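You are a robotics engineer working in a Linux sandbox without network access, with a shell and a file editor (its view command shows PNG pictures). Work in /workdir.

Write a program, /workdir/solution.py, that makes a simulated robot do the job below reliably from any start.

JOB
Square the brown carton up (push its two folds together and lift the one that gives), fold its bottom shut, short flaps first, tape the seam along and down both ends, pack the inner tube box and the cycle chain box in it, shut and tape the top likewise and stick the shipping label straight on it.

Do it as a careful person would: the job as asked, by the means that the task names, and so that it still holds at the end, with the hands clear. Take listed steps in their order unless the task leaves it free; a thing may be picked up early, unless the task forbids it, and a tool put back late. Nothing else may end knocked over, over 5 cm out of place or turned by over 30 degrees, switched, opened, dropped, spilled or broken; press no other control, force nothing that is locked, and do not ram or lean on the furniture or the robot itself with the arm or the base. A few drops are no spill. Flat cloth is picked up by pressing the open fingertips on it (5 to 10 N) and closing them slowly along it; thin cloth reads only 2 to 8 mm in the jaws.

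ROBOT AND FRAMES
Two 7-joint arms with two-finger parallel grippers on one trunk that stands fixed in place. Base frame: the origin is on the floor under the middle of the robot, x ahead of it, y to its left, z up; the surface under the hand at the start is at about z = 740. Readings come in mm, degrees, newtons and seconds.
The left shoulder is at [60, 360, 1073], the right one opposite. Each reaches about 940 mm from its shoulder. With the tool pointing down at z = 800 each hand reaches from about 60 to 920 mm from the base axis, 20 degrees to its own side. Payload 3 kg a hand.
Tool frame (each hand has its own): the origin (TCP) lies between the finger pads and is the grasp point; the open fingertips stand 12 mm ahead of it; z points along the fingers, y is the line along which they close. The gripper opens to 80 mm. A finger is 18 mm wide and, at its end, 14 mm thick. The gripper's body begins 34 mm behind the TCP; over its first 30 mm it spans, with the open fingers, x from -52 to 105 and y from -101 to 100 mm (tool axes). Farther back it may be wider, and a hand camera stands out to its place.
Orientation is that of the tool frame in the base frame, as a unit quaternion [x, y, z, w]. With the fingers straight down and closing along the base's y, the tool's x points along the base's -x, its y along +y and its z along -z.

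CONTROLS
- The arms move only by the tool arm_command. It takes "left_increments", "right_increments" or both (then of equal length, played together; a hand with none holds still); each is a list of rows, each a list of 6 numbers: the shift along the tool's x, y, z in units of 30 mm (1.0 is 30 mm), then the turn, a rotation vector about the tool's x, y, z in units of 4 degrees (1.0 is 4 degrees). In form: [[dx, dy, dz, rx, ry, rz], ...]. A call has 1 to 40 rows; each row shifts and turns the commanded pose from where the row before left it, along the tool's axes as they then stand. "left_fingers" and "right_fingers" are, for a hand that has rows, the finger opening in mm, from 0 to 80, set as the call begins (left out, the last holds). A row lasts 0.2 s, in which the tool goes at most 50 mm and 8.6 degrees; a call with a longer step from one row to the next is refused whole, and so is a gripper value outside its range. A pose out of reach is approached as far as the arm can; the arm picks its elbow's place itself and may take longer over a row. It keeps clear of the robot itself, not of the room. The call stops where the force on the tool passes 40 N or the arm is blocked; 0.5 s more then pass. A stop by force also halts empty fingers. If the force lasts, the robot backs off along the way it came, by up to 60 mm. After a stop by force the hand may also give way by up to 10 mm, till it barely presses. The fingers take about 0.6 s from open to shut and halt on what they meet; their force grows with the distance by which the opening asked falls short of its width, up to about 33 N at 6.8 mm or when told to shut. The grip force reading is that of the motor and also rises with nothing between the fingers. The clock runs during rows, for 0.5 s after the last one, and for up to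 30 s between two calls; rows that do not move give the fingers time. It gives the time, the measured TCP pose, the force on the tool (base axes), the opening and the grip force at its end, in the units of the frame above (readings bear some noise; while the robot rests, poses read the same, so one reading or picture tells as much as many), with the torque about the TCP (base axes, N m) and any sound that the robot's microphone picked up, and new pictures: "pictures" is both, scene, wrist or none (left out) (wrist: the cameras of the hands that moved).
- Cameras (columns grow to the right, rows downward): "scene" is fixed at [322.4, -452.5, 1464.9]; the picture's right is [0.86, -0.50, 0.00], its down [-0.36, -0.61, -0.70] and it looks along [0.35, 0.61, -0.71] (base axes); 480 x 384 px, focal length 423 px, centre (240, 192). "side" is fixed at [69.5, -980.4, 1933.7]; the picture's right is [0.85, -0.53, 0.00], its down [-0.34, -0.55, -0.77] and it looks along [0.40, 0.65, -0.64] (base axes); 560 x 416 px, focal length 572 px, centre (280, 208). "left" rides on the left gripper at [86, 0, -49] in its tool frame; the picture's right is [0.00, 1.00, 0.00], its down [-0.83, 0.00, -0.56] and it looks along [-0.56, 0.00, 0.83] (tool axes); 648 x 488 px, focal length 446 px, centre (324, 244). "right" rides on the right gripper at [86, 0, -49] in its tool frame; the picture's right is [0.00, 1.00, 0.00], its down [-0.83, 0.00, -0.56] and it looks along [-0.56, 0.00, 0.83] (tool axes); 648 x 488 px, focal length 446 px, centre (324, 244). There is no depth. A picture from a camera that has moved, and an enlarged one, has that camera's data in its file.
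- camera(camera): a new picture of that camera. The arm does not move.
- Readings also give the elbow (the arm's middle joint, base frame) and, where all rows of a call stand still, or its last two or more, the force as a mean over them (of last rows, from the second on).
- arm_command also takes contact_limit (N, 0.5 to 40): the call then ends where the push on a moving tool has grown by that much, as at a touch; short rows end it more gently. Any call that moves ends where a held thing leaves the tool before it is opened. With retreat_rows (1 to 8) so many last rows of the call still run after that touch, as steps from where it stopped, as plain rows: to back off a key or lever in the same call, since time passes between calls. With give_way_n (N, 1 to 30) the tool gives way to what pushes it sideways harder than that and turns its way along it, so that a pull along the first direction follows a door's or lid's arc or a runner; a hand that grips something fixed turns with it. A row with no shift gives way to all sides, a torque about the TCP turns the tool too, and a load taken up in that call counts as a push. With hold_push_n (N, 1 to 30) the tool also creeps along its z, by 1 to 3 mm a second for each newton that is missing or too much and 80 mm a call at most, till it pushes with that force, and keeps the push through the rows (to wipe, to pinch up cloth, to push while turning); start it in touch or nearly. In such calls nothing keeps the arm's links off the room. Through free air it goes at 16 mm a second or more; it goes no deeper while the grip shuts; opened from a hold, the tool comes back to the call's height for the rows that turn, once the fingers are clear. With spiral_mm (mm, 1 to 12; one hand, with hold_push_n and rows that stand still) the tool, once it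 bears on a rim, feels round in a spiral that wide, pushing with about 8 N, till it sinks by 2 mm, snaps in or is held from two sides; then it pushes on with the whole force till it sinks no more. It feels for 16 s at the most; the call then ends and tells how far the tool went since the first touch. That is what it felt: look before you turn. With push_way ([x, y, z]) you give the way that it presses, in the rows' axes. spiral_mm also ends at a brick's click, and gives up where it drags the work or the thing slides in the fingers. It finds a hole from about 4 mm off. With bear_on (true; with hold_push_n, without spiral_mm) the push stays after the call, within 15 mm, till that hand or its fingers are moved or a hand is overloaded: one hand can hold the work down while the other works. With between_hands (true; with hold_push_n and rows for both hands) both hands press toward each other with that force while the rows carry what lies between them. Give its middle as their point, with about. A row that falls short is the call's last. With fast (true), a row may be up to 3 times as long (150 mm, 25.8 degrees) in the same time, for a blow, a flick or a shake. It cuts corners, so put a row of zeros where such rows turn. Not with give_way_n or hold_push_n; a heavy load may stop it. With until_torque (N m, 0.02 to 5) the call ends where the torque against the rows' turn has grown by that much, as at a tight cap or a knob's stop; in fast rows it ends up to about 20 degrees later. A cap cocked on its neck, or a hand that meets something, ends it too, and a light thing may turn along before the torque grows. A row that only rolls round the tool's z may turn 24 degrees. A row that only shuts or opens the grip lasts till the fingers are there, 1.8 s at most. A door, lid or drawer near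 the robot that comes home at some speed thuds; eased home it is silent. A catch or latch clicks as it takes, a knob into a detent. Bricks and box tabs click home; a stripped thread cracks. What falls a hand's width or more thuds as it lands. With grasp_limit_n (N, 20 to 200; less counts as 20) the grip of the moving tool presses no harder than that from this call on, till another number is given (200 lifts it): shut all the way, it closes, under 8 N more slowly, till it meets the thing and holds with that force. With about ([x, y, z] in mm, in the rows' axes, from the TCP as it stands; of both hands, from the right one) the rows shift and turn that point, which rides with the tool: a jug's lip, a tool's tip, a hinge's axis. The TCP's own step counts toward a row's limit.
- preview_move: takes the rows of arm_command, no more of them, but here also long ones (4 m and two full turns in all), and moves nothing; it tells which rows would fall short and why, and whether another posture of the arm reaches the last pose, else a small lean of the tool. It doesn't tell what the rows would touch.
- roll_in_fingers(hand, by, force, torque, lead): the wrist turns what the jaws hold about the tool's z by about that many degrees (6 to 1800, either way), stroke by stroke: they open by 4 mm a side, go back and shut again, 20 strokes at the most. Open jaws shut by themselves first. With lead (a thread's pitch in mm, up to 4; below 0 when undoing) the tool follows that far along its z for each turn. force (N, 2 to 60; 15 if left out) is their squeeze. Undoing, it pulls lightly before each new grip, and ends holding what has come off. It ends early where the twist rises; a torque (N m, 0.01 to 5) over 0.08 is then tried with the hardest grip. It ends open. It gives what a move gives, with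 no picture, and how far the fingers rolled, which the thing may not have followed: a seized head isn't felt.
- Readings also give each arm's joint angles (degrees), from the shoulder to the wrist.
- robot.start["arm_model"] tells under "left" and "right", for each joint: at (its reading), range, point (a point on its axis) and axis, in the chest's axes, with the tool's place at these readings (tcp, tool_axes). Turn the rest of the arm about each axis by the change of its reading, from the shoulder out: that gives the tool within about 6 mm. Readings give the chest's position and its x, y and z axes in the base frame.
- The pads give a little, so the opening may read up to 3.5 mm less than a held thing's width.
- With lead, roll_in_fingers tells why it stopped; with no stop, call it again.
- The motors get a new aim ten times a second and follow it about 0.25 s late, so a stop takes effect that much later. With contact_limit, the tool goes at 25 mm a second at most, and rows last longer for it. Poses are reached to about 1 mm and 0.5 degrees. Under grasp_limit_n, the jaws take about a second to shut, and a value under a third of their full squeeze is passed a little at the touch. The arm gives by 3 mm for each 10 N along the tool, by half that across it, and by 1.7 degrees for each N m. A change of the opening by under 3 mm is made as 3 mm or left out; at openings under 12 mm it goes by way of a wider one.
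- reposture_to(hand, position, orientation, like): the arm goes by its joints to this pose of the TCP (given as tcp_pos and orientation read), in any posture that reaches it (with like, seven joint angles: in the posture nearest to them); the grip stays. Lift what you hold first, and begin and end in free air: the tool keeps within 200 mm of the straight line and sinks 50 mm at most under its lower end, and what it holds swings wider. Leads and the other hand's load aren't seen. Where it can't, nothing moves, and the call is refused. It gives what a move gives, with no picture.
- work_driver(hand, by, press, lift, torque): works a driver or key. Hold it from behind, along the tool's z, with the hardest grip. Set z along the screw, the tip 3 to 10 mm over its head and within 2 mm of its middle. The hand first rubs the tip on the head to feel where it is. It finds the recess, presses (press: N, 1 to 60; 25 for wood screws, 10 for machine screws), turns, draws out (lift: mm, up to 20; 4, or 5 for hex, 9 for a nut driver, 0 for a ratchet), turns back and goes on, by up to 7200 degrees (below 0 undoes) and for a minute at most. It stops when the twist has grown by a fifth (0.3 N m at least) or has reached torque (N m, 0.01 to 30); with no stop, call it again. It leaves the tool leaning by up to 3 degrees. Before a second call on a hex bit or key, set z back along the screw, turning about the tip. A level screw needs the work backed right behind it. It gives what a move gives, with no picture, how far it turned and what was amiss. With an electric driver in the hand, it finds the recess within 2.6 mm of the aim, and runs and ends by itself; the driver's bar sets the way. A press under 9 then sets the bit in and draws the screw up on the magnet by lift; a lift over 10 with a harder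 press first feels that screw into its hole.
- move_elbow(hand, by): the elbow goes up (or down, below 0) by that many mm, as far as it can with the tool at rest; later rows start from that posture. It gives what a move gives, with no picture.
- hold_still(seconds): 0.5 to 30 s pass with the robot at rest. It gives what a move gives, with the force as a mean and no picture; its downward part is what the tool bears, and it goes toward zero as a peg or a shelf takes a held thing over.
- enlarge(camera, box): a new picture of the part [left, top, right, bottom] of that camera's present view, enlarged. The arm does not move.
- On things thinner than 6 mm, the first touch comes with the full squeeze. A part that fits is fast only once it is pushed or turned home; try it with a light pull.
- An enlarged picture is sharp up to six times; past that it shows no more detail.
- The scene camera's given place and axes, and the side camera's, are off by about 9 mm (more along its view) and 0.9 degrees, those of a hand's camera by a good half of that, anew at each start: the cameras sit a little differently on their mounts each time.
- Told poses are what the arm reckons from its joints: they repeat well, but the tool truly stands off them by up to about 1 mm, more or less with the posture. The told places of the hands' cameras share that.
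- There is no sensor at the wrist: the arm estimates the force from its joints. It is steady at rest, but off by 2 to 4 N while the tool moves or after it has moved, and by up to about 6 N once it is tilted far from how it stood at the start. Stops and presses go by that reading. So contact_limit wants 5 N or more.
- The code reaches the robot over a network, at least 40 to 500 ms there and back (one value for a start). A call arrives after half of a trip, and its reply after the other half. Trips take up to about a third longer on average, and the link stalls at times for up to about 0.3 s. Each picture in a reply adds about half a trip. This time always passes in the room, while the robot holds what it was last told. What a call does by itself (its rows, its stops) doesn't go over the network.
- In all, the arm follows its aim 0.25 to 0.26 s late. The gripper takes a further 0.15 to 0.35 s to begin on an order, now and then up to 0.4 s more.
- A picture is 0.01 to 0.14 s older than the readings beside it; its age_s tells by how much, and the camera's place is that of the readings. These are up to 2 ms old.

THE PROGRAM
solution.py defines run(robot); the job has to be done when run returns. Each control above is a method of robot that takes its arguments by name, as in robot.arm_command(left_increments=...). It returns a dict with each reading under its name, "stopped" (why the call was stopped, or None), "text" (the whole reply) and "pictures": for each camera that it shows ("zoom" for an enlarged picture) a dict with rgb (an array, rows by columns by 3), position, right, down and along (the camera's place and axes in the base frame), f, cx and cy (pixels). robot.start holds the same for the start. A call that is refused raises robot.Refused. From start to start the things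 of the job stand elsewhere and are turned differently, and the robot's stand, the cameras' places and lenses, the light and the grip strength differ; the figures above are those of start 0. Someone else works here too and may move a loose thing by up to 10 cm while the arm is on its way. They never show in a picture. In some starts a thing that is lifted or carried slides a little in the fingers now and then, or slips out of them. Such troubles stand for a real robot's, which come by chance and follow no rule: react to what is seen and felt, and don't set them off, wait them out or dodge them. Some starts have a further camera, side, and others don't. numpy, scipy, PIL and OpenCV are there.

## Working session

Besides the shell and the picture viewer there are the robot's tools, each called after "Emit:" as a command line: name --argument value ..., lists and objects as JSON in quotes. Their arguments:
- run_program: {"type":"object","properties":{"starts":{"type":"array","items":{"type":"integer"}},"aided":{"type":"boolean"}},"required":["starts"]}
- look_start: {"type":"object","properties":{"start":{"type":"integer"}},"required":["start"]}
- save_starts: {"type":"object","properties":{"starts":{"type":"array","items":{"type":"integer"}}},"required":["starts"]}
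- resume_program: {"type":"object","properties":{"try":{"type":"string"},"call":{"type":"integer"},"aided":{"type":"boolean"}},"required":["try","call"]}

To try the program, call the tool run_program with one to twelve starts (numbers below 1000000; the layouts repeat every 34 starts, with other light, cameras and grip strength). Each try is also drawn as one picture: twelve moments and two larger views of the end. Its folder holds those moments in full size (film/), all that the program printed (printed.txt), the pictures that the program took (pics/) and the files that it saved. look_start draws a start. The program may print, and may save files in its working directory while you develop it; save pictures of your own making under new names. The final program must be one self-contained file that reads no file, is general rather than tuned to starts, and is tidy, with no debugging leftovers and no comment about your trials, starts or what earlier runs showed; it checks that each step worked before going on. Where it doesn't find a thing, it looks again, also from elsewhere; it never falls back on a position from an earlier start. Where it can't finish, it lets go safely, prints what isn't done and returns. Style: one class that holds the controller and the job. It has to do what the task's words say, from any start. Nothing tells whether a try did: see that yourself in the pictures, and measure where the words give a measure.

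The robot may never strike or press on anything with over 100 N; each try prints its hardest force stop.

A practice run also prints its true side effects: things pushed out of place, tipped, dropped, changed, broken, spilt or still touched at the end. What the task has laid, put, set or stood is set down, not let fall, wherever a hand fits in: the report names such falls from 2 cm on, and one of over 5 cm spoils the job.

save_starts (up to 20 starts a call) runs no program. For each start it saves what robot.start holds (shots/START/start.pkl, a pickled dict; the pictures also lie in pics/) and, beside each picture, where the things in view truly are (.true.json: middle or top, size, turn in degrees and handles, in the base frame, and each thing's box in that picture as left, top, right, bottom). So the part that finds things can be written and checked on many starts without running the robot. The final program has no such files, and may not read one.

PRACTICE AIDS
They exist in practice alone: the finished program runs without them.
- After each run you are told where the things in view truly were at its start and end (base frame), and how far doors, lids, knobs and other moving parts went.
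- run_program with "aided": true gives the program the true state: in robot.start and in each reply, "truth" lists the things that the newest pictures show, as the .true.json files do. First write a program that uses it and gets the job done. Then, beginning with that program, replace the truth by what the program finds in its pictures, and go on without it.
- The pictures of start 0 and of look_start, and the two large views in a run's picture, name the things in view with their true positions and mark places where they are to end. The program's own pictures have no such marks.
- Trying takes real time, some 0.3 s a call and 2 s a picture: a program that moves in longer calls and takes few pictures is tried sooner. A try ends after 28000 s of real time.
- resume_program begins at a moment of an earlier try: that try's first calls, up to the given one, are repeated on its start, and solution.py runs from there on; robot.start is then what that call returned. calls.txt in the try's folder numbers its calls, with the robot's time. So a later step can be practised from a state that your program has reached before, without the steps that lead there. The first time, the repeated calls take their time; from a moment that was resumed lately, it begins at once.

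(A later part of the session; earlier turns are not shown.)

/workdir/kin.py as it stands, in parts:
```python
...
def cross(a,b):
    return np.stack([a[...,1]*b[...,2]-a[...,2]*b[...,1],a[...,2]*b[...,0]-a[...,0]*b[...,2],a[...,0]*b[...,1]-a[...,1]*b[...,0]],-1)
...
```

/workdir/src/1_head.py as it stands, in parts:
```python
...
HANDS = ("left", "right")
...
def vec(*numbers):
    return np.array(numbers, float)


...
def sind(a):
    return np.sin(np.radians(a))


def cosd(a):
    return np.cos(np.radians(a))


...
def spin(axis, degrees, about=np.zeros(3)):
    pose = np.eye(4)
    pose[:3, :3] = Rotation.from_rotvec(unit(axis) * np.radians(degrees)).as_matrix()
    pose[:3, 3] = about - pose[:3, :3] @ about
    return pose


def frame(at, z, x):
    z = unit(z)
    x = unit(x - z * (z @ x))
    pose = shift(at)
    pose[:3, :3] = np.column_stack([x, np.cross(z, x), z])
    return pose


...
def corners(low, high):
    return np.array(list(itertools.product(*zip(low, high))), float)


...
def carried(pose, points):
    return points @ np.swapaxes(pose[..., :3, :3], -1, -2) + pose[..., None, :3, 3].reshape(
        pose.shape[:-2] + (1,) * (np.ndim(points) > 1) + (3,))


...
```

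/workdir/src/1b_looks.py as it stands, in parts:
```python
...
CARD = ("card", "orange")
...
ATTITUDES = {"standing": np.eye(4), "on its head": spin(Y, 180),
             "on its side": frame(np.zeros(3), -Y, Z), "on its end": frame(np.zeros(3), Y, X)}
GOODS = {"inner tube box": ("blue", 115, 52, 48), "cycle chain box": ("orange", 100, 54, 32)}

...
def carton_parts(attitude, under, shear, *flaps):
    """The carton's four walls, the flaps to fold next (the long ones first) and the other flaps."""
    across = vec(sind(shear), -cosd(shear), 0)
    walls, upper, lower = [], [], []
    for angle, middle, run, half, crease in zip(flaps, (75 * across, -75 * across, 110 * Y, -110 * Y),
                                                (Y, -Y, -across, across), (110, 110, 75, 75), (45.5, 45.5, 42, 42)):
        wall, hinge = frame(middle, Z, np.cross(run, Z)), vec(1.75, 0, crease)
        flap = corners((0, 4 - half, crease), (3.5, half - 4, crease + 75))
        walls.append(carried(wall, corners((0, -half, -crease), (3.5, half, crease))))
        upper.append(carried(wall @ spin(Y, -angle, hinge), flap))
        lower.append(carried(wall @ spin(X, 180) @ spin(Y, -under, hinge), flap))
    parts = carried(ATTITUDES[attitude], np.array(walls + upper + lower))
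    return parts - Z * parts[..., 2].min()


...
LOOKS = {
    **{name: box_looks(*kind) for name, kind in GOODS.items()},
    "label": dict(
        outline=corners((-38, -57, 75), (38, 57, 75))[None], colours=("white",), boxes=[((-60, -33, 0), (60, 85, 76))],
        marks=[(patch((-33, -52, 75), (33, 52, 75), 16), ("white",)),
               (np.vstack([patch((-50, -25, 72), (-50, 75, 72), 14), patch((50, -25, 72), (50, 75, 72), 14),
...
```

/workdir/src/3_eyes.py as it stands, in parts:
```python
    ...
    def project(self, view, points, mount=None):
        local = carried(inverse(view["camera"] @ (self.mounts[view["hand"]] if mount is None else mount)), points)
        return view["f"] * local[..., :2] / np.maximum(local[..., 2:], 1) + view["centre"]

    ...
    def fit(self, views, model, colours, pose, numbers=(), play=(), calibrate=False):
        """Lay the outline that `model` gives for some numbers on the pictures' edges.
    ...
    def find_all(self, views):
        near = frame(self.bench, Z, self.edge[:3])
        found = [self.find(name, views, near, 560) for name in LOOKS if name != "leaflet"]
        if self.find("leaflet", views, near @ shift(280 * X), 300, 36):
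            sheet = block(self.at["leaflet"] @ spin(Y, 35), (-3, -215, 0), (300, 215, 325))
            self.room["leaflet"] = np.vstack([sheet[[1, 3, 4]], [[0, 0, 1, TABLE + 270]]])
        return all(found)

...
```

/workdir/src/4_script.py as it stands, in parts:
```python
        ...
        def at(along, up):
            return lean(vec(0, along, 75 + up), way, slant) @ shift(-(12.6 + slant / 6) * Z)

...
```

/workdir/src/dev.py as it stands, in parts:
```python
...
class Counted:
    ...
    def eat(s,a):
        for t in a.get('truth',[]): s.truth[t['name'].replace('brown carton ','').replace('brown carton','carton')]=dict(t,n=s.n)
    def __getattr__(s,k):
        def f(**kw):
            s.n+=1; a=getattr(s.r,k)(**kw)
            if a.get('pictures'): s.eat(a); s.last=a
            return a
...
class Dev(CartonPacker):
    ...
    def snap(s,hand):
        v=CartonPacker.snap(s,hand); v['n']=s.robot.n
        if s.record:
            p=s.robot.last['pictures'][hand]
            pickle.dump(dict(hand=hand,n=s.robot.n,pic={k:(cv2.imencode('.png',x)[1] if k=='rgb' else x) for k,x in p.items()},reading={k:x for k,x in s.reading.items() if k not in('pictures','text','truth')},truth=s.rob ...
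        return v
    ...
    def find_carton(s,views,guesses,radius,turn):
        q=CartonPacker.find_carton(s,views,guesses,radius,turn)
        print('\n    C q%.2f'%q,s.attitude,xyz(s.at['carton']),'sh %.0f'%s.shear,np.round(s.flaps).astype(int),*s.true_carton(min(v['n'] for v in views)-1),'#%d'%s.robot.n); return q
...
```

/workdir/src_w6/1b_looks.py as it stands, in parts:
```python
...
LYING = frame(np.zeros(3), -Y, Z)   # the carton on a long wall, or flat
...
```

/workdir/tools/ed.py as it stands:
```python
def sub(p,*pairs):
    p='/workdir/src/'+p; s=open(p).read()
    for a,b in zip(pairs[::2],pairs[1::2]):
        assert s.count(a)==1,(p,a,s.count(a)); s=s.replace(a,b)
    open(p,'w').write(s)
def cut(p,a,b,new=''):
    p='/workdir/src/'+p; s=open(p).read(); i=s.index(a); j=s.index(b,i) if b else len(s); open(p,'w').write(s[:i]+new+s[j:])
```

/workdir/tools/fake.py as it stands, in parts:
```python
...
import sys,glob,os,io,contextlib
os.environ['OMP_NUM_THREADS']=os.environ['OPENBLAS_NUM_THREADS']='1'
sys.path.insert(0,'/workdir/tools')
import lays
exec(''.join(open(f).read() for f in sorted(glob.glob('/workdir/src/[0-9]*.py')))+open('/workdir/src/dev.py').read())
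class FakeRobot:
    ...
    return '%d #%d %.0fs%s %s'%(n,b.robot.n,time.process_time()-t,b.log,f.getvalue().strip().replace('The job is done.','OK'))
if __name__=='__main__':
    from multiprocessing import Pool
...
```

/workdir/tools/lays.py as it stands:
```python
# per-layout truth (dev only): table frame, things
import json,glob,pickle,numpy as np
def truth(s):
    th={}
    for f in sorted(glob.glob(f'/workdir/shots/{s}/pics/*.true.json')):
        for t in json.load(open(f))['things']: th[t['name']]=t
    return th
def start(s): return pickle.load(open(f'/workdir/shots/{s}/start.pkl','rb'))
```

Emit:
run_program --starts '[9]' --aided true

```text
start 9: the program ran to its end; ended at 1396 s after 654 calls; force stops 0; side effects: spares label is still touched; picture: runs/066_start9/film.png
truly, at the start (base frame, mm): brown carton middle [578.0, 195.0, 742.0], turned -90.0 degrees; inner tube box middle [561.0, 505.0, 764.0], turned -116.0 degrees; brown carton inside top [538.0, 195.0, 818.0], turned -90.0 degrees; cycle chain box middle [463.0, 425.0, 756.0], turned -95.0 degrees; shipping label middle [683.0, 435.0, 815.0], turned -90.0 degrees; brown carton back bottom flap middle [494.0, 45.0, 751.0], turned to 0.0 degrees (shut 90.0, open 0.0); brown carton back wall middle [578.0, 45.0, 751.0], turned to 178.0 degrees (shut 90.0, open 0.0); brown carton front bottom flap middle [494.0, 195.0, 742.0], turned to 0.0 degrees (shut 90.0, open 0.0); brown carton left bottom flap middle [498.0, 230.0, 748.0], turned to 0.0 degrees (shut 90.0, open 0.0); brown carton left wall middle [578.0, 230.0, 748.0], turned to 2.0 degrees (shut 90.0, open 0.0); brown carton back top flap middle [662.0, 45.0, 751.0], turned to 0.0 degrees (shut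 90.0, open 0.0); brown carton front top flap middle [662.0, 195.0, 742.0], turned to 0.0 degrees (shut 90.0, open 0.0); red tape gun middle [602.0, -183.0, 769.0], turned 5.0 degrees; brown carton left top flap middle [658.0, 230.0, 748.0], turned to 0.0 degrees (shut 90.0, open 0.0)
truly, at the end (base frame, mm): brown carton middle [537.0, 135.0, 787.0], turned -2.0 degrees; inner tube box middle [492.0, 60.0, 771.0], turned -95.0 degrees; brown carton inside top [534.0, 59.0, 748.0], turned -2.0 degrees; cycle chain box middle [563.0, 56.0, 763.0], turned -93.0 degrees; shipping label middle [400.0, -23.0, 1098.0], turned -60.0 degrees; red tape gun middle [608.0, -180.0, 769.0], turned 1.0 degrees; brown carton left top flap middle [457.0, 59.0, 829.0], turned to 90.0 degrees (shut 90.0, open 0.0); brown carton back top flap middle [527.0, 20.0, 833.0], turned to 90.3 degrees (shut 90.0, open 0.0); brown carton right top flap middle [605.0, 58.0, 829.0], turned to 90.0 degrees (shut 90.0, open 0.0); brown carton back wall middle [526.0, -18.0, 787.0], turned to 87.6 degrees (shut 90.0, open 0.0); brown carton front top flap middle [535.0, 97.0, 833.0], turned to 90.3 degrees (shut 90.0, open 0.0); brown carton left wall middle [419.0, 62.0, 787.0], turned to 92.4 degrees (shut 90.0, open 0.0); brown carton right wall middle [643.0, 55.0, 787.0], turned to 92.4 degrees (shut 90.0, open 0.0); brown carton back bottom flap middle [527.0, 20.0, 742.0], turned to 90.0 degrees (shut 90.0, open 0.0); brown carton left bottom flap middle [457.0, 59.0, 745.0], turned to 89.7 degrees (shut 90.0, open 0.0)
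truly, parts that move: brown carton back bottom flap turns from 90 (shut) to 0 (open) degrees: 0 at the start, -2.2 to 90.3 on the way, 90 at the end; brown carton back wall turns from 90 (shut) to 0 (open) degrees: 178 at the start, 45 to 178 on the way, 87.6 at the end; brown carton front bottom flap turns from 90 (shut) to 0 (open) degrees: 0 at the start, -0.8 to 90.3 on the way, 90 at the end; brown carton left bottom flap turns from 90 (shut) to 0 (open) degrees: 0 at the start, 0 to 115.9 on the way, 89.7 at the end; brown carton left wall turns from 90 (shut) to 0 (open) degrees: 2 at the start, 2 to 135 on the way, 92.4 at the end; brown carton back top flap turns from 90 (shut) to 0 (open) degrees: 0 at the start, -2.1 to 90.3 on the way, 90.3 at the end; brown carton front top flap turns from 90 (shut) to 0 (open) degrees: 0 at the start, -1.1 to 90.3 on the way, 90.3 at the end; brown carton left top flap turns from 90 (shut) to 0 (open) degrees: 0 at the start, 0 to 115.5 on the way, 90 at the end
it was; looking again.

    C q0.91 standing (531,61|88.4) sh 87 [81 78 89 84]  err [-0.  -2.9 -0.2] lw=92 rw=92 #553
== sticking the label on #553 t1227 cpu125
<label [-2.1  1.2] -0.0>  stick the label on: 71/80 score 9 #562 {6/81}
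    C q0.92 standing (532,61|88.4) sh 88 [77 74 88 82]  err [-0.5 -2.6 -0.2] lw=92 rw=92 #576
   !stop #577 L [ 533  187 1006] F[2 1 2] o0 R [ 388  -22 1160] F[ 2  0 -2] o50 17
   !stop #578 L [ 533  187 1007] F[2 1 1] o12 R [ 388  -21 1160] F[ 2  0 -2] o50 17
While backing off, a move fell short: out of reach
   !stop #579 L [ 533  187 1007] F[2 1 2] o12 R [ 388  -22 1160] F[ 2  0 -2] o50 17
While backing off, a move fell short: out of reach
While sticking the label on, a move fell short: out of reach; looking again.

    C q0.83 standing (533,60|88.5) sh 86 [83 73 87 83]  err [-1.5 -1.4 -0.2] lw=92 rw=92 #586
== sticking the label on #586 t1290 cpu127
<label?><label?><label [280.8 116.8] -157.0>  stick the label on: 71/80 score 9 #608 {3/53}While sticking the label on, the label is not where it was; looking again.

    C q0.82 standing (532,62|88.6) sh 86 [90 76 86 86]  err [-0.9 -3.7 -0.2] lw=92 rw=92 #616
== sticking the label on #616 t1336 cpu129
<label [ 81.3 -19.6] 60.0>  FAILED stick the label on [-99. -99. -99. -99. -99.]
    left: left -200@5 | arm -269 q4 -28@25/27 own -192@8 miss 30
While sticking the label on, the arms find no way to stick the label on; looking again.

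    C q0.82 standing (533,60|88.5) sh 86 [84 74 78 83]  err [-1.5 -1.2 -0.2] lw=92 rw=92 #630
== sticking the label on #630 t1357 cpu130
<label [206.7 -77.5] -178.0>  FAILED stick the label on [ -4.6  -9.1 -22.5 -22.5 -54.7]
    left: table 24@2 left -9@5 | arm 4 q4 4@31/32 own 13@5 miss 0
While sticking the label on, the arms find no way to stick the label on; looking again.

    C q0.79 standing (532,60|88.9) sh 87 [89 70 73 82]  err [-0.9 -1.8 -0.2] lw=92 rw=92 #642
== sticking the label on #642 t1376 cpu131
<label [166.4  43.7] -123.0>  FAILED stick the label on [-11.  -11.  -11.  -11.  -33.6]
    left: table 20@2 | arm -11 q4 6@18/32 own -21@7 miss 0
While sticking the label on, the arms find no way to stick the label on; looking again.

    C q0.68 standing (531,62|88.8) sh 86 [79 82 79 84]  err [-0.2 -3.6 -0.2] lw=92 rw=92 #654

    C q0.66 standing (531,62|88.8) sh 87 [83 81 79 84]  err [-0.1 -3.6 -0.2] lw=92 rw=92 #654
== sticking the label on #654 t1396 cpu133
Not done: sticking the label on and what follows it (it failed again and again).
```

```bash
cd /workdir && head -c 6500 runs/066_start9/printed.txt; ls runs/066_start9 | grep -v view_ | tr '\n' ' '
```

```text
<inner [-7.6 -2. ] -3.3><cycle [-7.3  3.4] -0.3><label [-3.5  8.4] -0.7><tape  [ 5.  -4.2] 0.3>
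    C q0.69 on its side (582,117|-89.4) sh 2 [ 3  1  0 -5]  err [-3.4  3.5 -5.8]  #19
<inner [-6.8 -2.9] 0.3><cycle [-6.7  0.7] 0.2><label [-8.3  6.1] -0.1><tape  [ 2.6 -3. ] 0.8>
    C q0.99 on its side (579,120|-90.1) sh 2 [ 1  2  0 -4]  err [-0.7 -0.2 -5. ] lw=2 rw=2 #34
== squaring the carton #34 t55 cpu12
  slide the carton: 4/296 score 20 #36 {174/178}{81/83}
    C q0.97 on its side (493,101|-111.5) sh 2 [ 0  1  0 -4]  err [-0.3  0.4 -4.7] lw=2 rw=2 #51
== squaring the carton #51 t98 cpu23
  square the carton: 0/1 score 18 #53 {160/166}{136/138}
    C q0.70 on its side (451,-8|-111.2) sh 87 [ 0  1  1 -3]  err [0.4 1.5 0.1] lw=84 rw=84 #70

    C q0.32 on its side (455,-17|-21.4) sh 86 [ 1  1  0 -4]  err [-4.2 10.   0.2] lw=84 rw=84 #70

    C q0.76 on its side (455,-8|-110.9) sh 86 [ 0  1  0 -4]  err [-3.8  1.3  0.2] lw=84 rw=84 #76
== standing the carton up, bottom uppermost #76 t165 cpu33
  stand the carton up: 1/64 score 17 #80 {265/298}
    C q0.65 standing (531,21|0.6) sh 84 [-7 -7 -6 -4]  err [-0.5  0.2  0.5] lw=84 rw=84 #95

    C q0.65 standing (531,21|0.6) sh 84 [-7 -7 -6 -4]  err [-0.4  0.2  0.5] lw=84 rw=84 #95

    C q0.72 standing (533,22|0.5) sh 84 [-4  2 -4 -2]  err [-2.  -0.9  0.5] lw=84 rw=84 #101

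    C q0.69 standing (533,22|0.2) sh 84 [-4  2 -3 -4]  err [-2.1 -1.3  0.5] lw=84 rw=84 #101
== folding the bottom's short flaps #101 t229 cpu52
  fold the short flaps: 0/1 score 19 #104 {155/229}{213/263}
    C q0.67 standing (536,25|0.6) sh 91 [ 2 -2 69 62]  err [-3.7 -3.1  0.5] lbf=69 lw=89 rbf=69 rw=89 #120

    C q0.65 standing (536,25|0.6) sh 91 [ 2 -2 69 68]  err [-3.7 -3.1  0.5] lbf=69 lw=89 rbf=69 rw=89 #120

    C q0.73 standing (535,24|0.4) sh 90 [ 2 -2 72 60]  err [-2.3 -2.5  0.5] lbf=69 rbf=69 rw=89 #126

    C q0.74 standing (535,24|0.4) sh 90 [ 1 -2 72 66]  err [-2.1 -2.4  0.5] lbf=69 rbf=69 rw=89 #126
== folding the bottom's long flaps #126 t283 cpu56
  fold the long flaps: 0/4 score 17 #130 {188/241}{204/263}
    C q0.73 standing (537,20|0.4) sh 92 [52 49 77 83]  err [-0.8 -2.6  0.5] Kbf=53 fbf=52 lbf=87 lw=90 rbf=87 rw=90 #163

    C q0.74 standing (537,20|0.5) sh 91 [51 49 77 83]  err [-0.8 -2.5  0.5] Kbf=53 fbf=52 lbf=87 lw=90 rbf=87 rw=90 #163
== taping the bottom #163 t377 cpu59
  turn the carton: 1/12 score 20 #165 {90/92}{126/131}
    C q0.67 standing (528,99|80.6) sh 91 [49 49 77 79]  err [1.  3.5 0.5] Kbf=53 fbf=52 lw=92 rw=92 #183

    C q0.66 standing (528,98|80.5) sh 91 [49 49 76 79]  err [1.1 3.5 0.5] Kbf=53 fbf=52 lw=92 rw=92 #183
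== taping the bottom #183 t422 cpu68
<tape  [-0.1  0.3] -1.6>  take the tape gun: 0/1 score 20 #193 {129/134}  tape the seam: 1/9 score 9 #203 {282/331}[l 15>22 +2mm][r 7>7 +0mm][r 2>10 +4mm][l 30>23 -3mm][r 3>7 +8mm]  put the tape gun back: 0/1 score 18 #233 {112/135}
    C q0.85 standing (531,107|80.9) sh 91 [84 80 83 90]  err [-0.4 -3.8  0.5] lw=92 rw=92 #246
== turning the carton over #246 t558 cpu71
  lay the carton down: 18/90 score 16 #251 {120/131}{109/133}
    C q0.73 on its end (536,148|91.3) sh 87 [ 0 -1  1  0]  err [-0.1  2.6 -4. ] rw=92 #271

    C q0.56 on its end (505,116|1.3) sh 90 [0 0 0 0]  err [-19.8  33.7  -0.5] rw=92 #271

    C q0.78 on its end (536,151|91.6) sh 87 [ 0 -1  0 -1]  err [-0.5 -0.3 -3.6] rw=92 #280
== standing the carton up, top uppermost #280 t622 cpu74
  stand the carton up: 22/96 score 19 #284 {57/119}While standing the carton up, top uppermost, the carton is not where it was; looking again.

    C q0.81 on its end (537,149|92.6) sh 87 [ 1 -1  0 -1]  err [-1.2  1.8 -4.4] rw=92 #293
== standing the carton up, top uppermost #293 t662 cpu89
  stand the carton up: 94/96 score 19 #296 {63/120}
    C q0.84 standing (491,63|-0.3) sh 88 [ 2 -2  0 -1]  err [-2.8 -1.5 -0.2] lw=92 rw=92 #315
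== packing the inner tube box #315 t722 cpu104
<inner [-1.4 -2.4] 2.6>  pack the inner tube box: 40/96 score 5 #324 {83/104}<inner [-2.5  0.4] -0.3>
    C q0.75 standing (491,62|-0.2) sh 89 [ 1 -2 -1 -3]  err [-1.8 -0.4  0.5] lw=92 rw=92 #343

    C q0.73 standing (491,62|-0.2) sh 89 [ 1 -2 -2 -3]  err [-1.8 -0.3  0.5] lw=92 rw=92 #343
== packing the cycle chain box #343 t776 cpu107
<cycle [-1.7 -2.1] 0.8>  pack the cycle chain box: 12/48 score 17 #358 {0/105}While packing the cycle chain box, the cycle chain box is not where it was; looking again.
<cycle chain box?>
    C q0.84 standing (488,62|0.2) sh 87 [ 0 -1 -8 -9]  err [0.7 0.  0.4] lw=92 rw=92 #367
== packing the cycle chain box #367 t822 cpu108
<cycle [-0.1 -1.7] 1.4>  pack the cycle chain box: 12/48 score 18 #378 {104/105}<cycle [-1.5 -4.7] 0.2>
    C q0.88 standing (491,64|-0.3) sh 88 [ 1 -2 -3 -1]  err [-1.4 -1.8 -0.2] rw=92 #396
== folding the top's short flaps #396 t886 cpu110
  fold the short flaps: 0/1 score 17 #399 {105/144}{135/160}
    C q0.95 standing (493,62|0.0) sh 88 [ 0 -2 68 67]  err [-3.5 -0.  -0.2] ltf=69 lw=92 rtf=68 rw=92 #414
== folding the top's long flaps #414 t928 cpu111
  fold the long flaps: 0/4 score 12 #417 {183/188}{208/215}
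    C q0.91 standing (493,62|-0.3) sh 87 [52 47 80 83]  err [-2.8  0.4 -0.2] Ktf=52 ftf=53 lw=92 rw=92 #450
== taping the top #450 t1019 cpu113
  turn the carton: 6/30 score 17 #452 {86/87}{128/129}
    C q0.70 standing (532,58|87.6) sh 88 [50 49 74 74]  err [-0.8  0.3 -0.2] Ktf=53 ftf=53 lw=92 rw=92 #470

    C q0.72 standing (531,58|87.8) sh 88 [49 49 74 75]  err [-0.7  0.7 -0.2] Ktf=53 ftf=53 lw=92 rw=92 #470
== taping the top #470 t1062 cpu120
<tape  [1.2 0.2] -1.4>  take the tape gun: 0/1 score 19 #481 {128/134}  tape the seam: 1/9 score 12 #490 {276/284}[l 18>18 -0mm][r 5>6 +7mm][r 4>9 +3mm][l 27>27 -0mm][r 1>6 +11mm]  put the tape gun back: 0/1 score 19 #523 {114/136}
    C q0.65 standing (532,58|88.4) sh 88 [77 78 90 79]  err [-1.1  0.8 -0.2] lw=92 rw=92 #536

    C q0.65 standing (532,58|88.4) sh 88 [77 78 90 80]  err [-1.2  0.7 -0.2] lw=92 rw=92 #536
== sticking the label on #536 t1200 cpu123
<label [-2.7  1. ] 0.1>  stick the label on: 71/80 score 9 #544 {2/81}While sticking the label on, the label is not where it was; looking again.

    C q0.91 standing (531,61|88.4) sh 87 [81 78 89 84]  err [-0.  -2.9 -0.2] lw=92 rw=92 #553
== sticking the label on #553 t1227 cpu125
<label [-2.1  1.2] -0.0>  stick the label on: 71/80 score 9 #562 {6/81}
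    C q0.92 standing (532,61|88.4) sh 88 [77 74 88 82]  err [-0.5 -2.6 -0.2] lw=92 rw=92 #576
   !stop #577 L [ 533  187 1006] F[2 1 2] o0 R calls.txt ck_101.pkl ck_126.pkl ck_163.pkl ck_183.pkl ck_246.pkl ck_280.pkl ck_293.pkl ck_315.pkl ck_34.pkl ck_343.pkl ck_367.pkl ck_396.pkl ck_414.pkl ck_450.pkl ck_470.pkl ck_51.pkl ck_536.pkl ck_553.pkl ck_586.pkl ck_616.pkl ck_630.pkl ck_642.pkl ck_654.pkl ck_76.pkl film film.png pics printed.txt solution.py 
```

View /workdir/runs/066_start9/film.png

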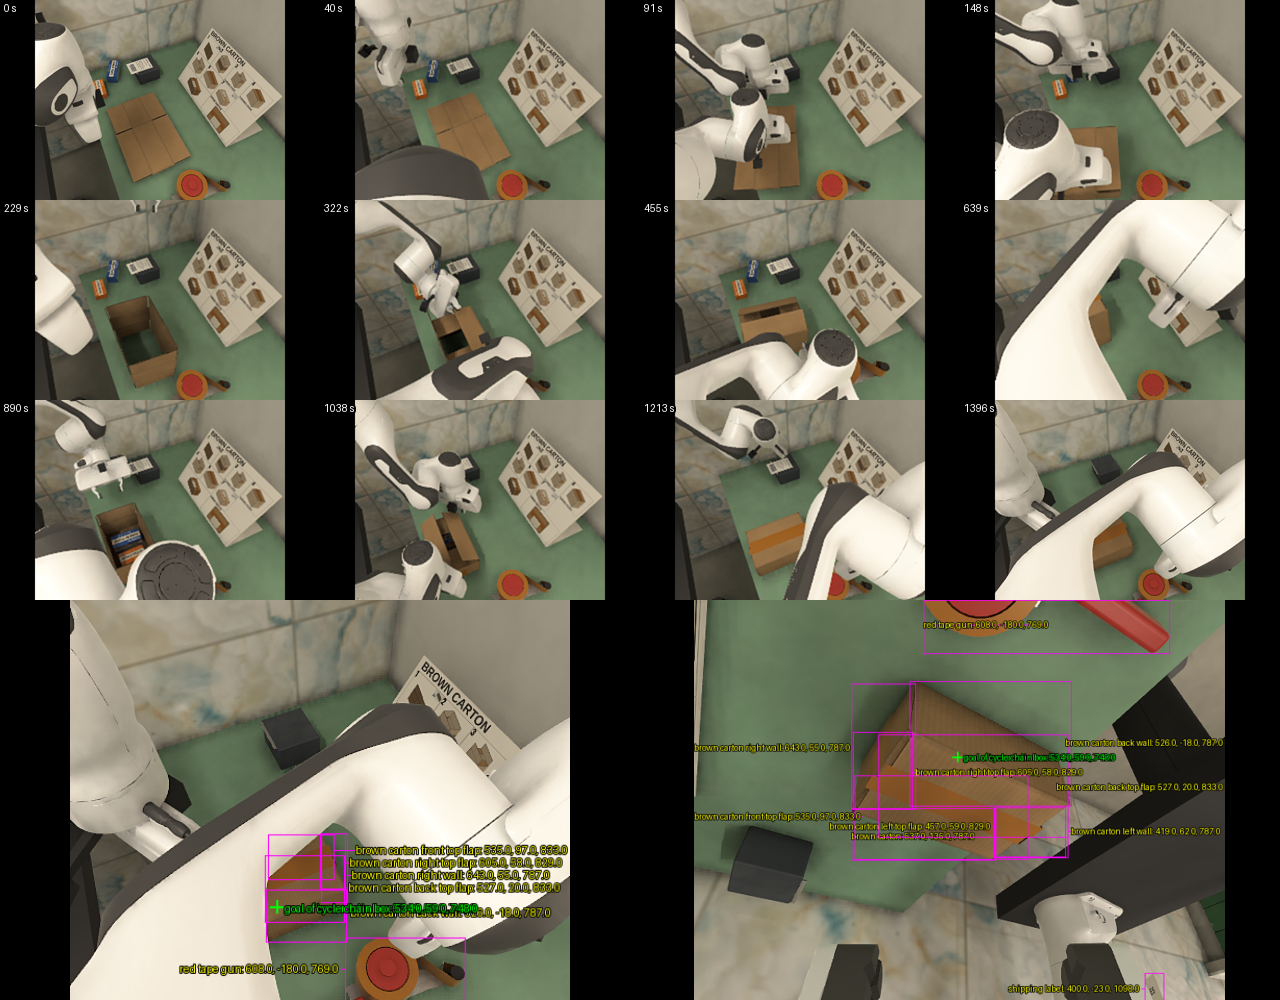

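```bash
cd /workdir && cat > tools/off.py <<'E'
# offline harness: recorded view_NNNN.pkl -> views
import sys,glob,os,pickle,time
os.environ['OMP_NUM_THREADS']=os.environ['OPENBLAS_NUM_THREADS']='1'
sys.path.insert(0,'/workdir/tools')
import lays
exec(''.join(open(f).read() for f in sorted(glob.glob('/workdir/src/[0-9]*.py')))+open('/workdir/src/dev.py').read())
class Rec:
    class Refused(Exception): pass
    def __init__(s,start): s.start=start; s.d=None; s.truth={}; s.n=0
    def hold_still(s,**k): return dict(s.d['reading'],text='')
    def camera(s,camera): return {'pictures':{camera:dict(s.d['pic'],rgb=cv2.imdecode(s.d['pic']['rgb'],1))}}
def rundir(run): return sorted(glob.glob('/workdir/runs/%s*'%(run if '_' in str(run) else '%03d_'%int(run))))[0]
def numbers(run): return sorted(int(f[-8:-4]) for f in glob.glob(rundir(run)+'/view_*.pkl'))
def load(run,*ns):
    "packer in the state of the last of the pictures, and the views"
    d=rundir(run); r=Rec(lays.start(int(d.split('start')[1])%34)); b=Dev(r); b.record=False; V=[]
    for n in ns:
        r.d=pickle.load(open(d+'/view_%04d.pkl'%n,'rb')); r.n=n; b.__dict__.update({k:v for k,v in r.d['state'].items() if k!='record'})
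        Counted.eat(r,dict(truth=r.d['truth'] or []))
        v=b.snap(r.d['hand']); v.update(rgb=cv2.imdecode(r.d['pic']['rgb'],1),truth=r.d['truth']); V.append(v)
    return b,V
PAL=np.array([[40,120,40],[230,230,230],[170,120,60],[255,140,0],[230,0,0],[0,60,255],[20,20,20],[120,0,120],[255,255,0],[0,255,255]],np.uint8)
def draw(b,v,parts=None,kinds=False):
    im=np.ascontiguousarray(PAL[v['kinds']] if kinds else v['rgb'].copy())
    for P in parts or []:
        for part in np.clip(b.project(v,P),-3000,3000).astype(np.float32): cv2.polylines(im,[np.round(16*cv2.convexHull(part)).astype(np.int32)],True,(0,255,255),1,cv2.LINE_AA,4)
    cv2.putText(im,str(v['n']),(4,22),0,0.8,(255,255,0),2)
    return im
def carton(b): return [carried(b.at['carton'],b.carton())]
def sheet(ims,cols,w,out='/workdir/v/a.png'):
    ims=[cv2.resize(i,(w,int(i.shape[0]*w/i.shape[1])),interpolation=cv2.INTER_AREA) for i in ims]; ims+=[ims[0]*0]*(-len(ims)%cols)
    cv2.imwrite(out,np.vstack([np.hstack(ims[i:i+cols]) for i in range(0,len(ims),cols)])[...,::-1])
if __name__=='__main__':
    # off.py run cols width n n n ...   (k suffix = class map)
    ims=[]
    for a in sys.argv[4:]:
        b,V=load(sys.argv[1],int(a.rstrip('kp'))); ims.append(draw(b,V[0],None if 'p' in a or 'carton' not in b.at else carton(b)+[carried(b.at[k],LOOKS[k]['outline']) for k in b.things if k in LOOKS and k!='leaflet'],'k' in a))
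    sheet(ims,int(sys.argv[2]),int(sys.argv[3]))
E
cat > /tmp/t.py <<'E'
exec(open('/workdir/tools/off.py').read().split("if __name__")[0])
N=numbers(66); print(N)
ims=[]
for ns in ((93,95),(181,183),(534,536)):
    ns=[n for n in N if ns[0]<=n<=ns[1]]
    b,V=load(66,*ns); b.find_carton(V,[(b.attitude,b.shear)],112,36)
    for v in V: ims+=[draw(b,v,carton(b)),draw(b,v,carton(b),True)]
sheet(ims,4,400)
E
python3 /tmp/t.py
```

```text
[4, 7, 10, 13, 16, 19, 26, 28, 32, 34, 38, 40, 49, 51, 55, 57, 68, 70, 74, 76, 82, 93, 95, 99, 101, 106, 108, 118, 120, 124, 126, 132, 134, 161, 163, 167, 169, 181, 183, 188, 190, 195, 205, 239, 244, 246, 253, 255, 269, 271, 278, 280, 286, 291, 293, 298, 313, 315, 318, 323, 326, 336, 341, 343, 346, 352, 360, 365, 367, 371, 373, 380, 390, 394, 396, 401, 403, 412, 414, 419, 421, 448, 450, 454, 456, 468, 470, 476, 478, 483, 492, 529, 534, 536, 539, 542, 546, 551, 553, 557, 560, 564, 573, 576, 584, 586, 589, 592, 595, 598, 601, 606, 610, 614, 616, 619, 623, 628, 630, 633, 636, 640, 642, 645, 652, 654]

    C q0.65 standing (531,21|0.6) sh 84 [-7 -7 -6 -4]  err [-0.5  0.2  0.5] lw=84 rw=84 #95

    C q0.67 standing (528,99|80.6) sh 91 [49 49 77 79]  err [1.  3.5 0.5] Kbf=53 fbf=52 lw=92 rw=92 #183

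    C q0.65 standing (532,58|88.4) sh 88 [77 78 90 79]  err [-1.1  0.8 -0.2] lw=92 rw=92 #536
```

View /workdir/v/a.png

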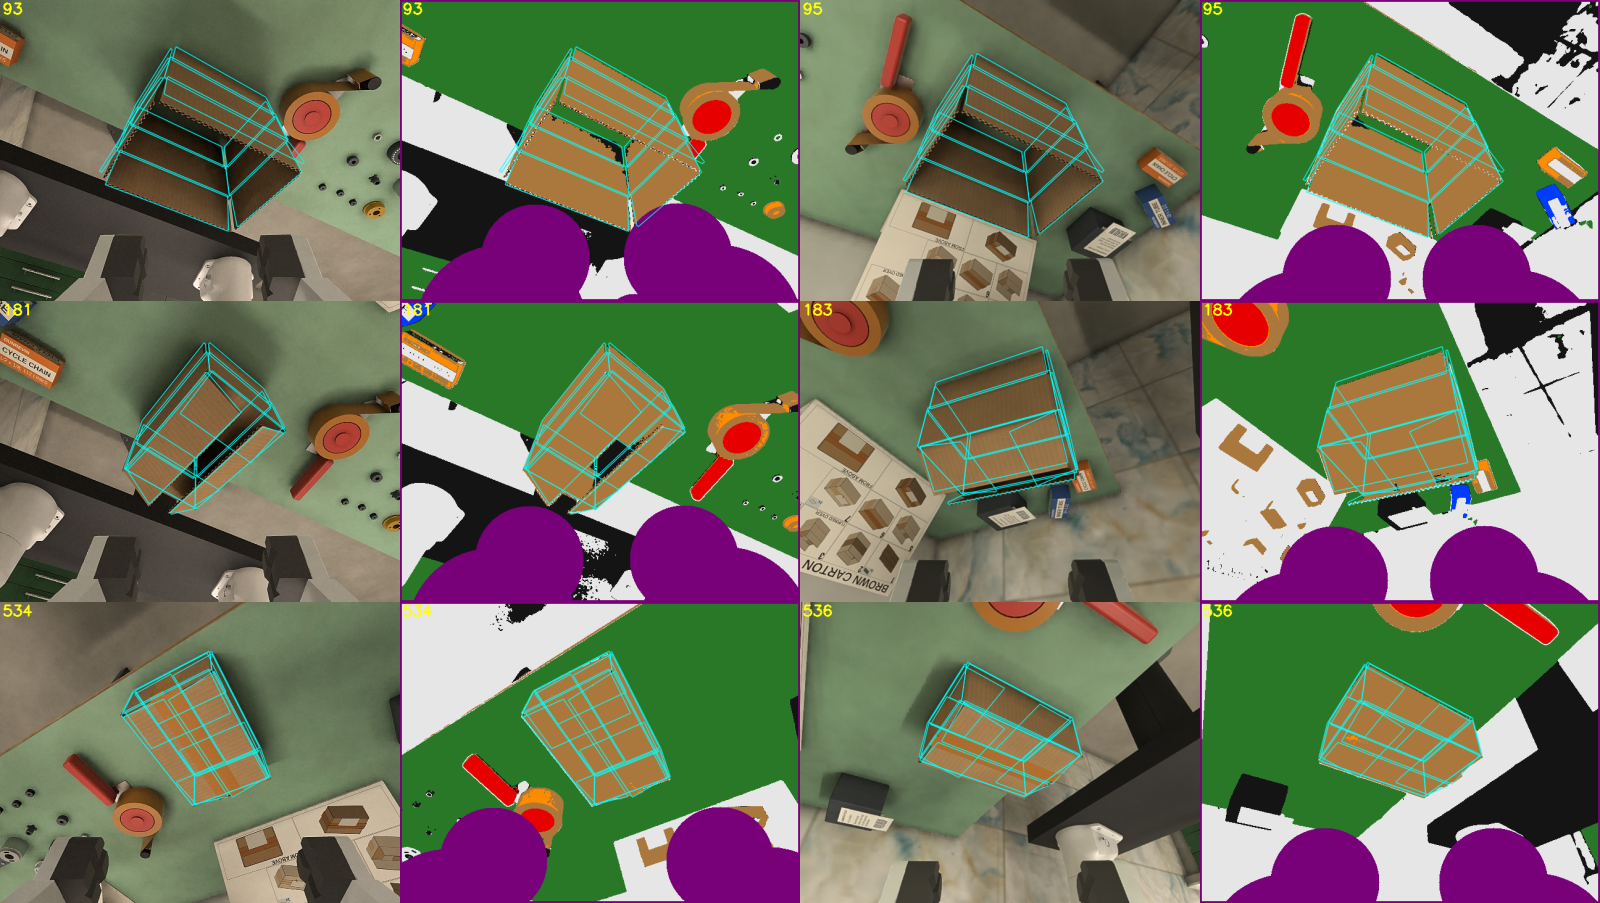

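```bash
cd /workdir && cat > /tmp/e.py <<'E'
import sys; sys.path.insert(0,'/workdir/tools')
from ed import *
sub('1b_looks.py','''    return parts - Z * parts[..., 2].min()''','''    return parts - Z * parts[:4 if attitude in LYING else 12, :, 2].min()''',
'''GOODS = {''','''LYING = ("on its side", "on its end")
GOODS = {''')
E
python3 /tmp/e.py; cat > /tmp/t.py <<'E'
exec(open('/workdir/tools/off.py').read().split("if __name__")[0])
N=numbers(66)
b,V=load(66,*N[:10]); b.mounts=dict.fromkeys(HANDS,np.eye(4)); b.flaps=np.zeros(4); b.shear=2
b.find_carton(V[:6],[("on its side", 2)], 400, 96); b.flaps=np.zeros(4); b.shear=2
print(b.fit(V,b.carton,CARD,b.at['carton'],calibrate=True)[2]); M=b.mounts
for h in HANDS: print(M[h][:3,3],Rotation.from_matrix(M[h][:3,:3]).as_rotvec(degrees=True).round(2))
b.find_all(V); b.find_carton(V,[("on its side", 2)], 14, 0)
ims=[]
for ns in ((68,70),(93,95),(118,120),(161,163),(181,183),(244,246),(269,271),(313,315),(468,470),(534,536)):
    b,V=load(66,*ns); b.mounts=M; b.find_carton(V,[(b.attitude,b.shear)],112,36)
for n,name in ((286,'carton'),(546,'label'),(564,'label'),(360,'cycle chain box')):
    b,V=load(66,n); b.mounts=M; P=carton(b) if name=='carton' else [carried(b.at[name],LOOKS[name]['outline'])]
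    ims+=[draw(b,V[0],P),draw(b,V[0],P,True)]
sheet(ims,4,400)
E
python3 /tmp/t.py | grep -v '^$'; sed -n '570,582p' runs/066_start9/calls.txt | cut -c1-220
```

```text
    C q0.64 on its side (583,123|-90.1) sh 2 [-1  1  0  0]  err [-5.  -3.4  0. ] lw=2 rw=2 #34
0.9942154736080984
[-0.8 -1.4 -0.5] [-0.2 -0.2  0.1]
[-3.5 -5.6 -0.6] [ 0.   0.4 -0.1]
<inner [-1.  -1.8] 1.4><cycle [-0.8  0.3] -0.0><label [-1.7  1.1] 0.1><tape  [0.6 0.9] 0.9>
    C q0.99 on its side (578,120|-90.0) sh 2 [0 1 1 0]  err [-0.4 -0.2  0.2] lw=2 rw=2 #34
    C q0.96 on its side (451,-6|-111.3) sh 84 [ 0  1  0 -2]  err [-0.3 -0.8  0.4] lw=84 rw=84 #70
    C q0.89 standing (531,21|0.7) sh 84 [-1  0 -1  0]  err [-0.5 -0.2  0.5] lw=84 rw=84 #95
    C q0.85 standing (533,23|1.3) sh 89 [ 1  0 69 67]  err [-0.8 -0.8  0.5] lbf=69 lw=89 rbf=69 rw=89 #120
    C q0.93 standing (537,18|0.4) sh 90 [53 51 81 83]  err [-0.3 -0.7  0.5] Kbf=53 fbf=52 lbf=87 lw=90 rbf=87 rw=90 #163
    C q0.87 standing (530,101|80.9) sh 92 [52 49 77 80]  err [-0.4  0.7  0.5] Kbf=53 fbf=52 lw=92 rw=92 #183
    C q0.93 standing (531,104|81.0) sh 92 [88 84 90 90]  err [-0.3 -1.   0.5] lw=92 rw=92 #246
    C q0.76 on its end (536,147|91.2) sh 88 [ 0 -1  1  1]  err [-0.4  4.4 -2.7] rw=92 #271
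    C q0.92 standing (489,62|0.0) sh 88 [2 0 1 0]  err [-0.8 -0.2 -0.2] lw=92 rw=92 #315
    C q0.98 standing (531,59|88.3) sh 87 [53 52 82 84]  err [-0.3 -0.2 -0.2] Ktf=53 ftf=53 lw=92 rw=92 #470
    C q0.96 standing (531,59|88.4) sh 88 [82 82 90 90]  err [ 0.1 -0.5 -0.2] lw=92 rw=92 #536
570 1262.9 s arm_command
571 1264.0 s reposture_to
572 1265.3 s hold_still
573 1265.7 s camera
574 1268.7 s reposture_to
575 1269.9 s hold_still
576 1270.2 s camera
577 1275.8 s arm_command
578 1277.3 s arm_command
579 1278.4 s arm_command
580 1281.0 s reposture_to
581 1284.1 s reposture_to
582 1286.7 s reposture_to
```

View /workdir/v/a.png

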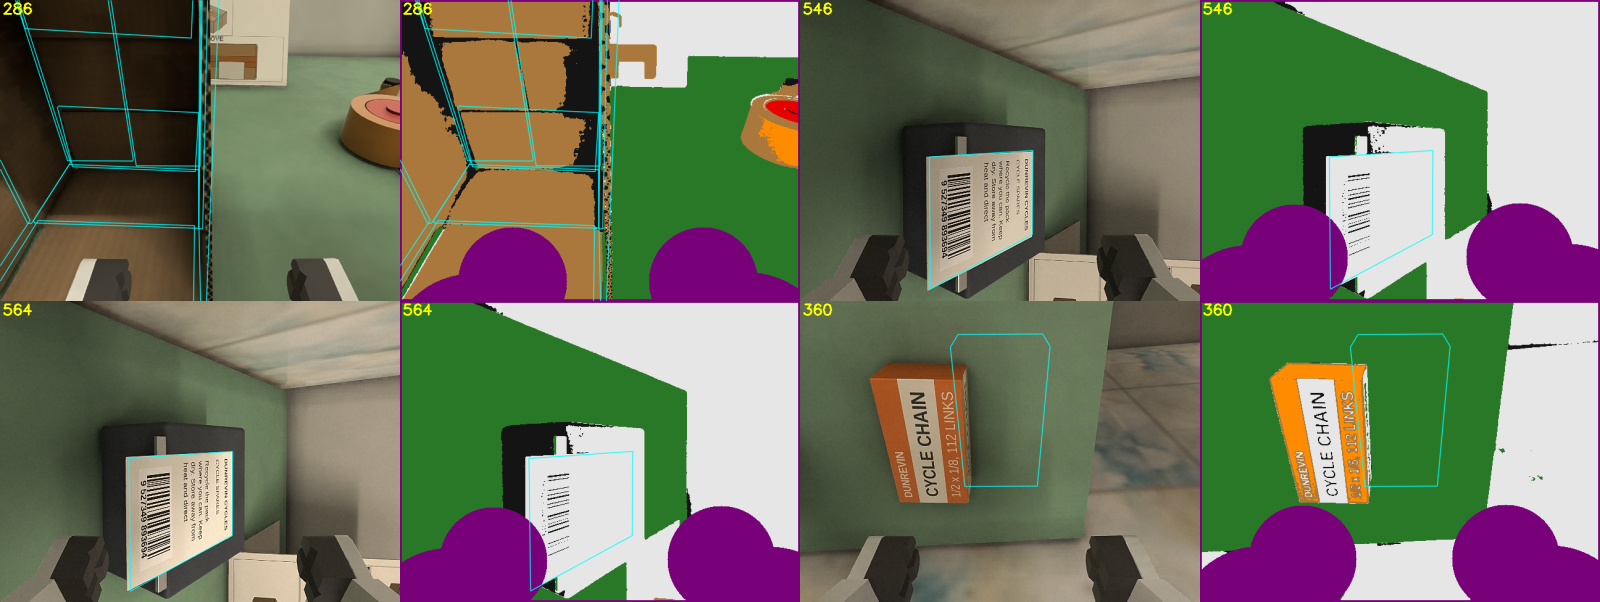

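```bash
cd /workdir && cat > /tmp/t.py <<'E'
exec(open('/workdir/tools/off.py').read().split("if __name__")[0])
N=numbers(66)
b,V=load(66,*N[:10]); b.mounts=dict.fromkeys(HANDS,np.eye(4)); b.flaps=np.zeros(4); b.shear=2
b.find_carton(V[:6],[("on its side", 2)], 400, 96); b.flaps=np.zeros(4); b.shear=2
b.fit(V,b.carton,CARD,b.at['carton'],calibrate=True); M=b.mounts; pickle.dump(M,open('/tmp/M.pkl','wb'))
ims=[]
for ns in ((269,271),(278,280)):
    b,V=load(66,*ns); b.mounts=M; b.find_carton(V,[(b.attitude,b.shear)],112,36)
    for v in V: ims+=[draw(b,v,carton(b))[:400,100:560]]
print(carried(b.at['carton'],b.carton()).mean(1))
for k,t in b.robot.truth.items():
    if 'wall' in k or 'flap' in k or k=='carton': print(k,t['centre'],t.get('size'),t.get('now'))
sheet(ims,4,460)
E
python3 /tmp/t.py | grep -v '^$'
```

```text
    C q0.64 on its side (583,123|-90.1) sh 2 [-1  1  0  0]  err [-5.  -3.4  0. ] lw=2 rw=2 #34
    C q0.76 on its end (536,147|91.2) sh 88 [ 0 -1  1  1]  err [-0.4  4.4 -2.7] rw=92 #271
    C q0.82 on its end (536,149|90.9) sh 89 [ 0 -1  0  0]  err [-0.   2.1 -1.9] rw=92 #280
[[534.7 225.6 857.2]
 [537.3  72.2 853.5]
 [536.  148.9 743.6]
 [536.  148.8 967.1]
 [451.8 224.4 857.2]
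 [454.3  70.4 853.5]
 [456.5 147.6 743.6]
 [456.5 147.5 967.2]
 [580.9 188.9 857.2]
 [582.2 110.4 853.5]
 [578.  148.7 781.1]
 [578.  150.5 929.6]]
carton [534.0, 226.0, 854.0] [220.0, 91.0, 4.0] None
right top flap [456.0, 152.0, 965.0] None 0.2
right wall [536.0, 154.0, 965.0] None 92.4
back wall [538.0, 73.0, 853.0] None 87.6
back bottom flap [582.0, 112.0, 852.0] None 90.2
back top flap [454.0, 71.0, 853.0] None -0.1
right bottom flap [578.0, 155.0, 927.0] None 90.0
```

View /workdir/v/a.png

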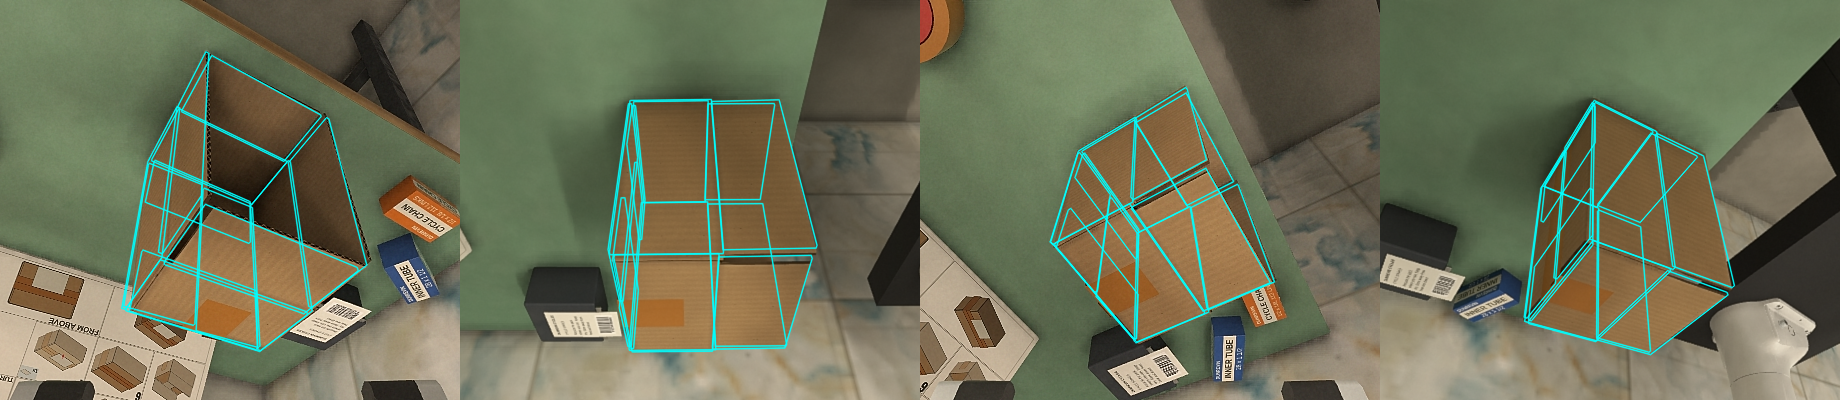

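```bash
cd /workdir && cat > /tmp/t.py <<'E'
exec(open('/workdir/tools/off.py').read().split("if __name__")[0])
M=pickle.load(open('/tmp/M.pkl','rb'))
def parts2(attitude, under, shear, f0,f1,f2,f3, hl,hs,ll,ls,wl,ws):
    across = vec(sind(shear), -cosd(shear), 0)
    walls, upper, lower = [], [], []
    for angle, middle, run, half, crease,fh,fl in zip((f0,f1,f2,f3), (wl * across, -wl * across, ws * Y, -ws * Y),(Y, -Y, -across, across), (110, 110, 75, 75), (45.5, 45.5, 42, 42),(hl,hl,hs,hs),(ll,ll,ls,ls)):
        wall, hinge = frame(middle, Z, np.cross(run, Z)), vec(1.75, 0, crease)
        flap = corners((0, -fh, crease), (3.5, fh, crease + fl))
        walls.append(carried(wall, corners((0, -half, -crease), (3.5, half, crease))))
        upper.append(carried(wall @ spin(Y, -angle, hinge), flap))
        lower.append(carried(wall @ spin(X, 180) @ spin(Y, -under, hinge), flap))
    parts = carried(ATTITUDES[attitude]@spin(Z,(90-shear)*(attitude=='on its end')), np.array(walls + upper + lower))
    return parts - Z * parts[:4 if attitude in LYING else 12, :, 2].min()
for ns in ((68,70,74,76),(93,95,99,101),(106,108),(161,163),(269,271,278,280),(313,315,341,343),(394,396,401,403),(448,450),(468,470)):
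    b,V=load(66,*ns); b.mounts=M; b.find_carton(V,[(b.attitude,b.shear)],14,0)
    p,n,q=b.fit(V,functools.partial(parts2,b.attitude,b.under),CARD,b.at['carton'],np.r_[b.shear,b.flaps,106,71,75,75,75,110],[3,1,1,1,1,3,3,3,3,.5,.5]); print('   ->',n,'%.2f'%q)
E
python3 /tmp/t.py | grep -e '->'
```

```text
   -> [ 84.2  -0.4   4.6  -0.2  -0.8 107.7  71.5  75.8  75.1  75.5 109.7] 0.95
   -> [ 83.9  -0.5  -0.4  -0.5   0.6 107.1  74.4  76.3  76.2  74.6 109.9] 0.91
   -> [ 84.    0.7   0.8   1.4  -0.2 104.9  71.   76.3  75.3  75.2 109.5] 0.74
   -> [ 90.1  52.4  51.3  80.9  81.8 106.9  71.7  75.5  73.5  74.5 109.6] 0.95
   -> [ 87.8   1.1  -1.1   3.1  -0.6 106.3  70.5  74.9  73.8  74.1 109.8] 0.90
   -> [ 87.4   1.3   0.1   0.9   1.1 108.3  74.6  74.3  76.3  74.  109.3] 0.87
   -> [ 87.3   0.3   0.7   1.3   0.6 105.4  72.5  75.7  76.6  74.8 109.6] 0.86
   -> [ 87.8  52.3  51.6  82.7  83.2 106.2  72.7  74.9  74.1  74.3 110. ] 0.92
   -> [ 87.6  52.9  52.1  82.4  83.9 106.9  71.5  75.2  75.   74.5 109.8] 0.99
```

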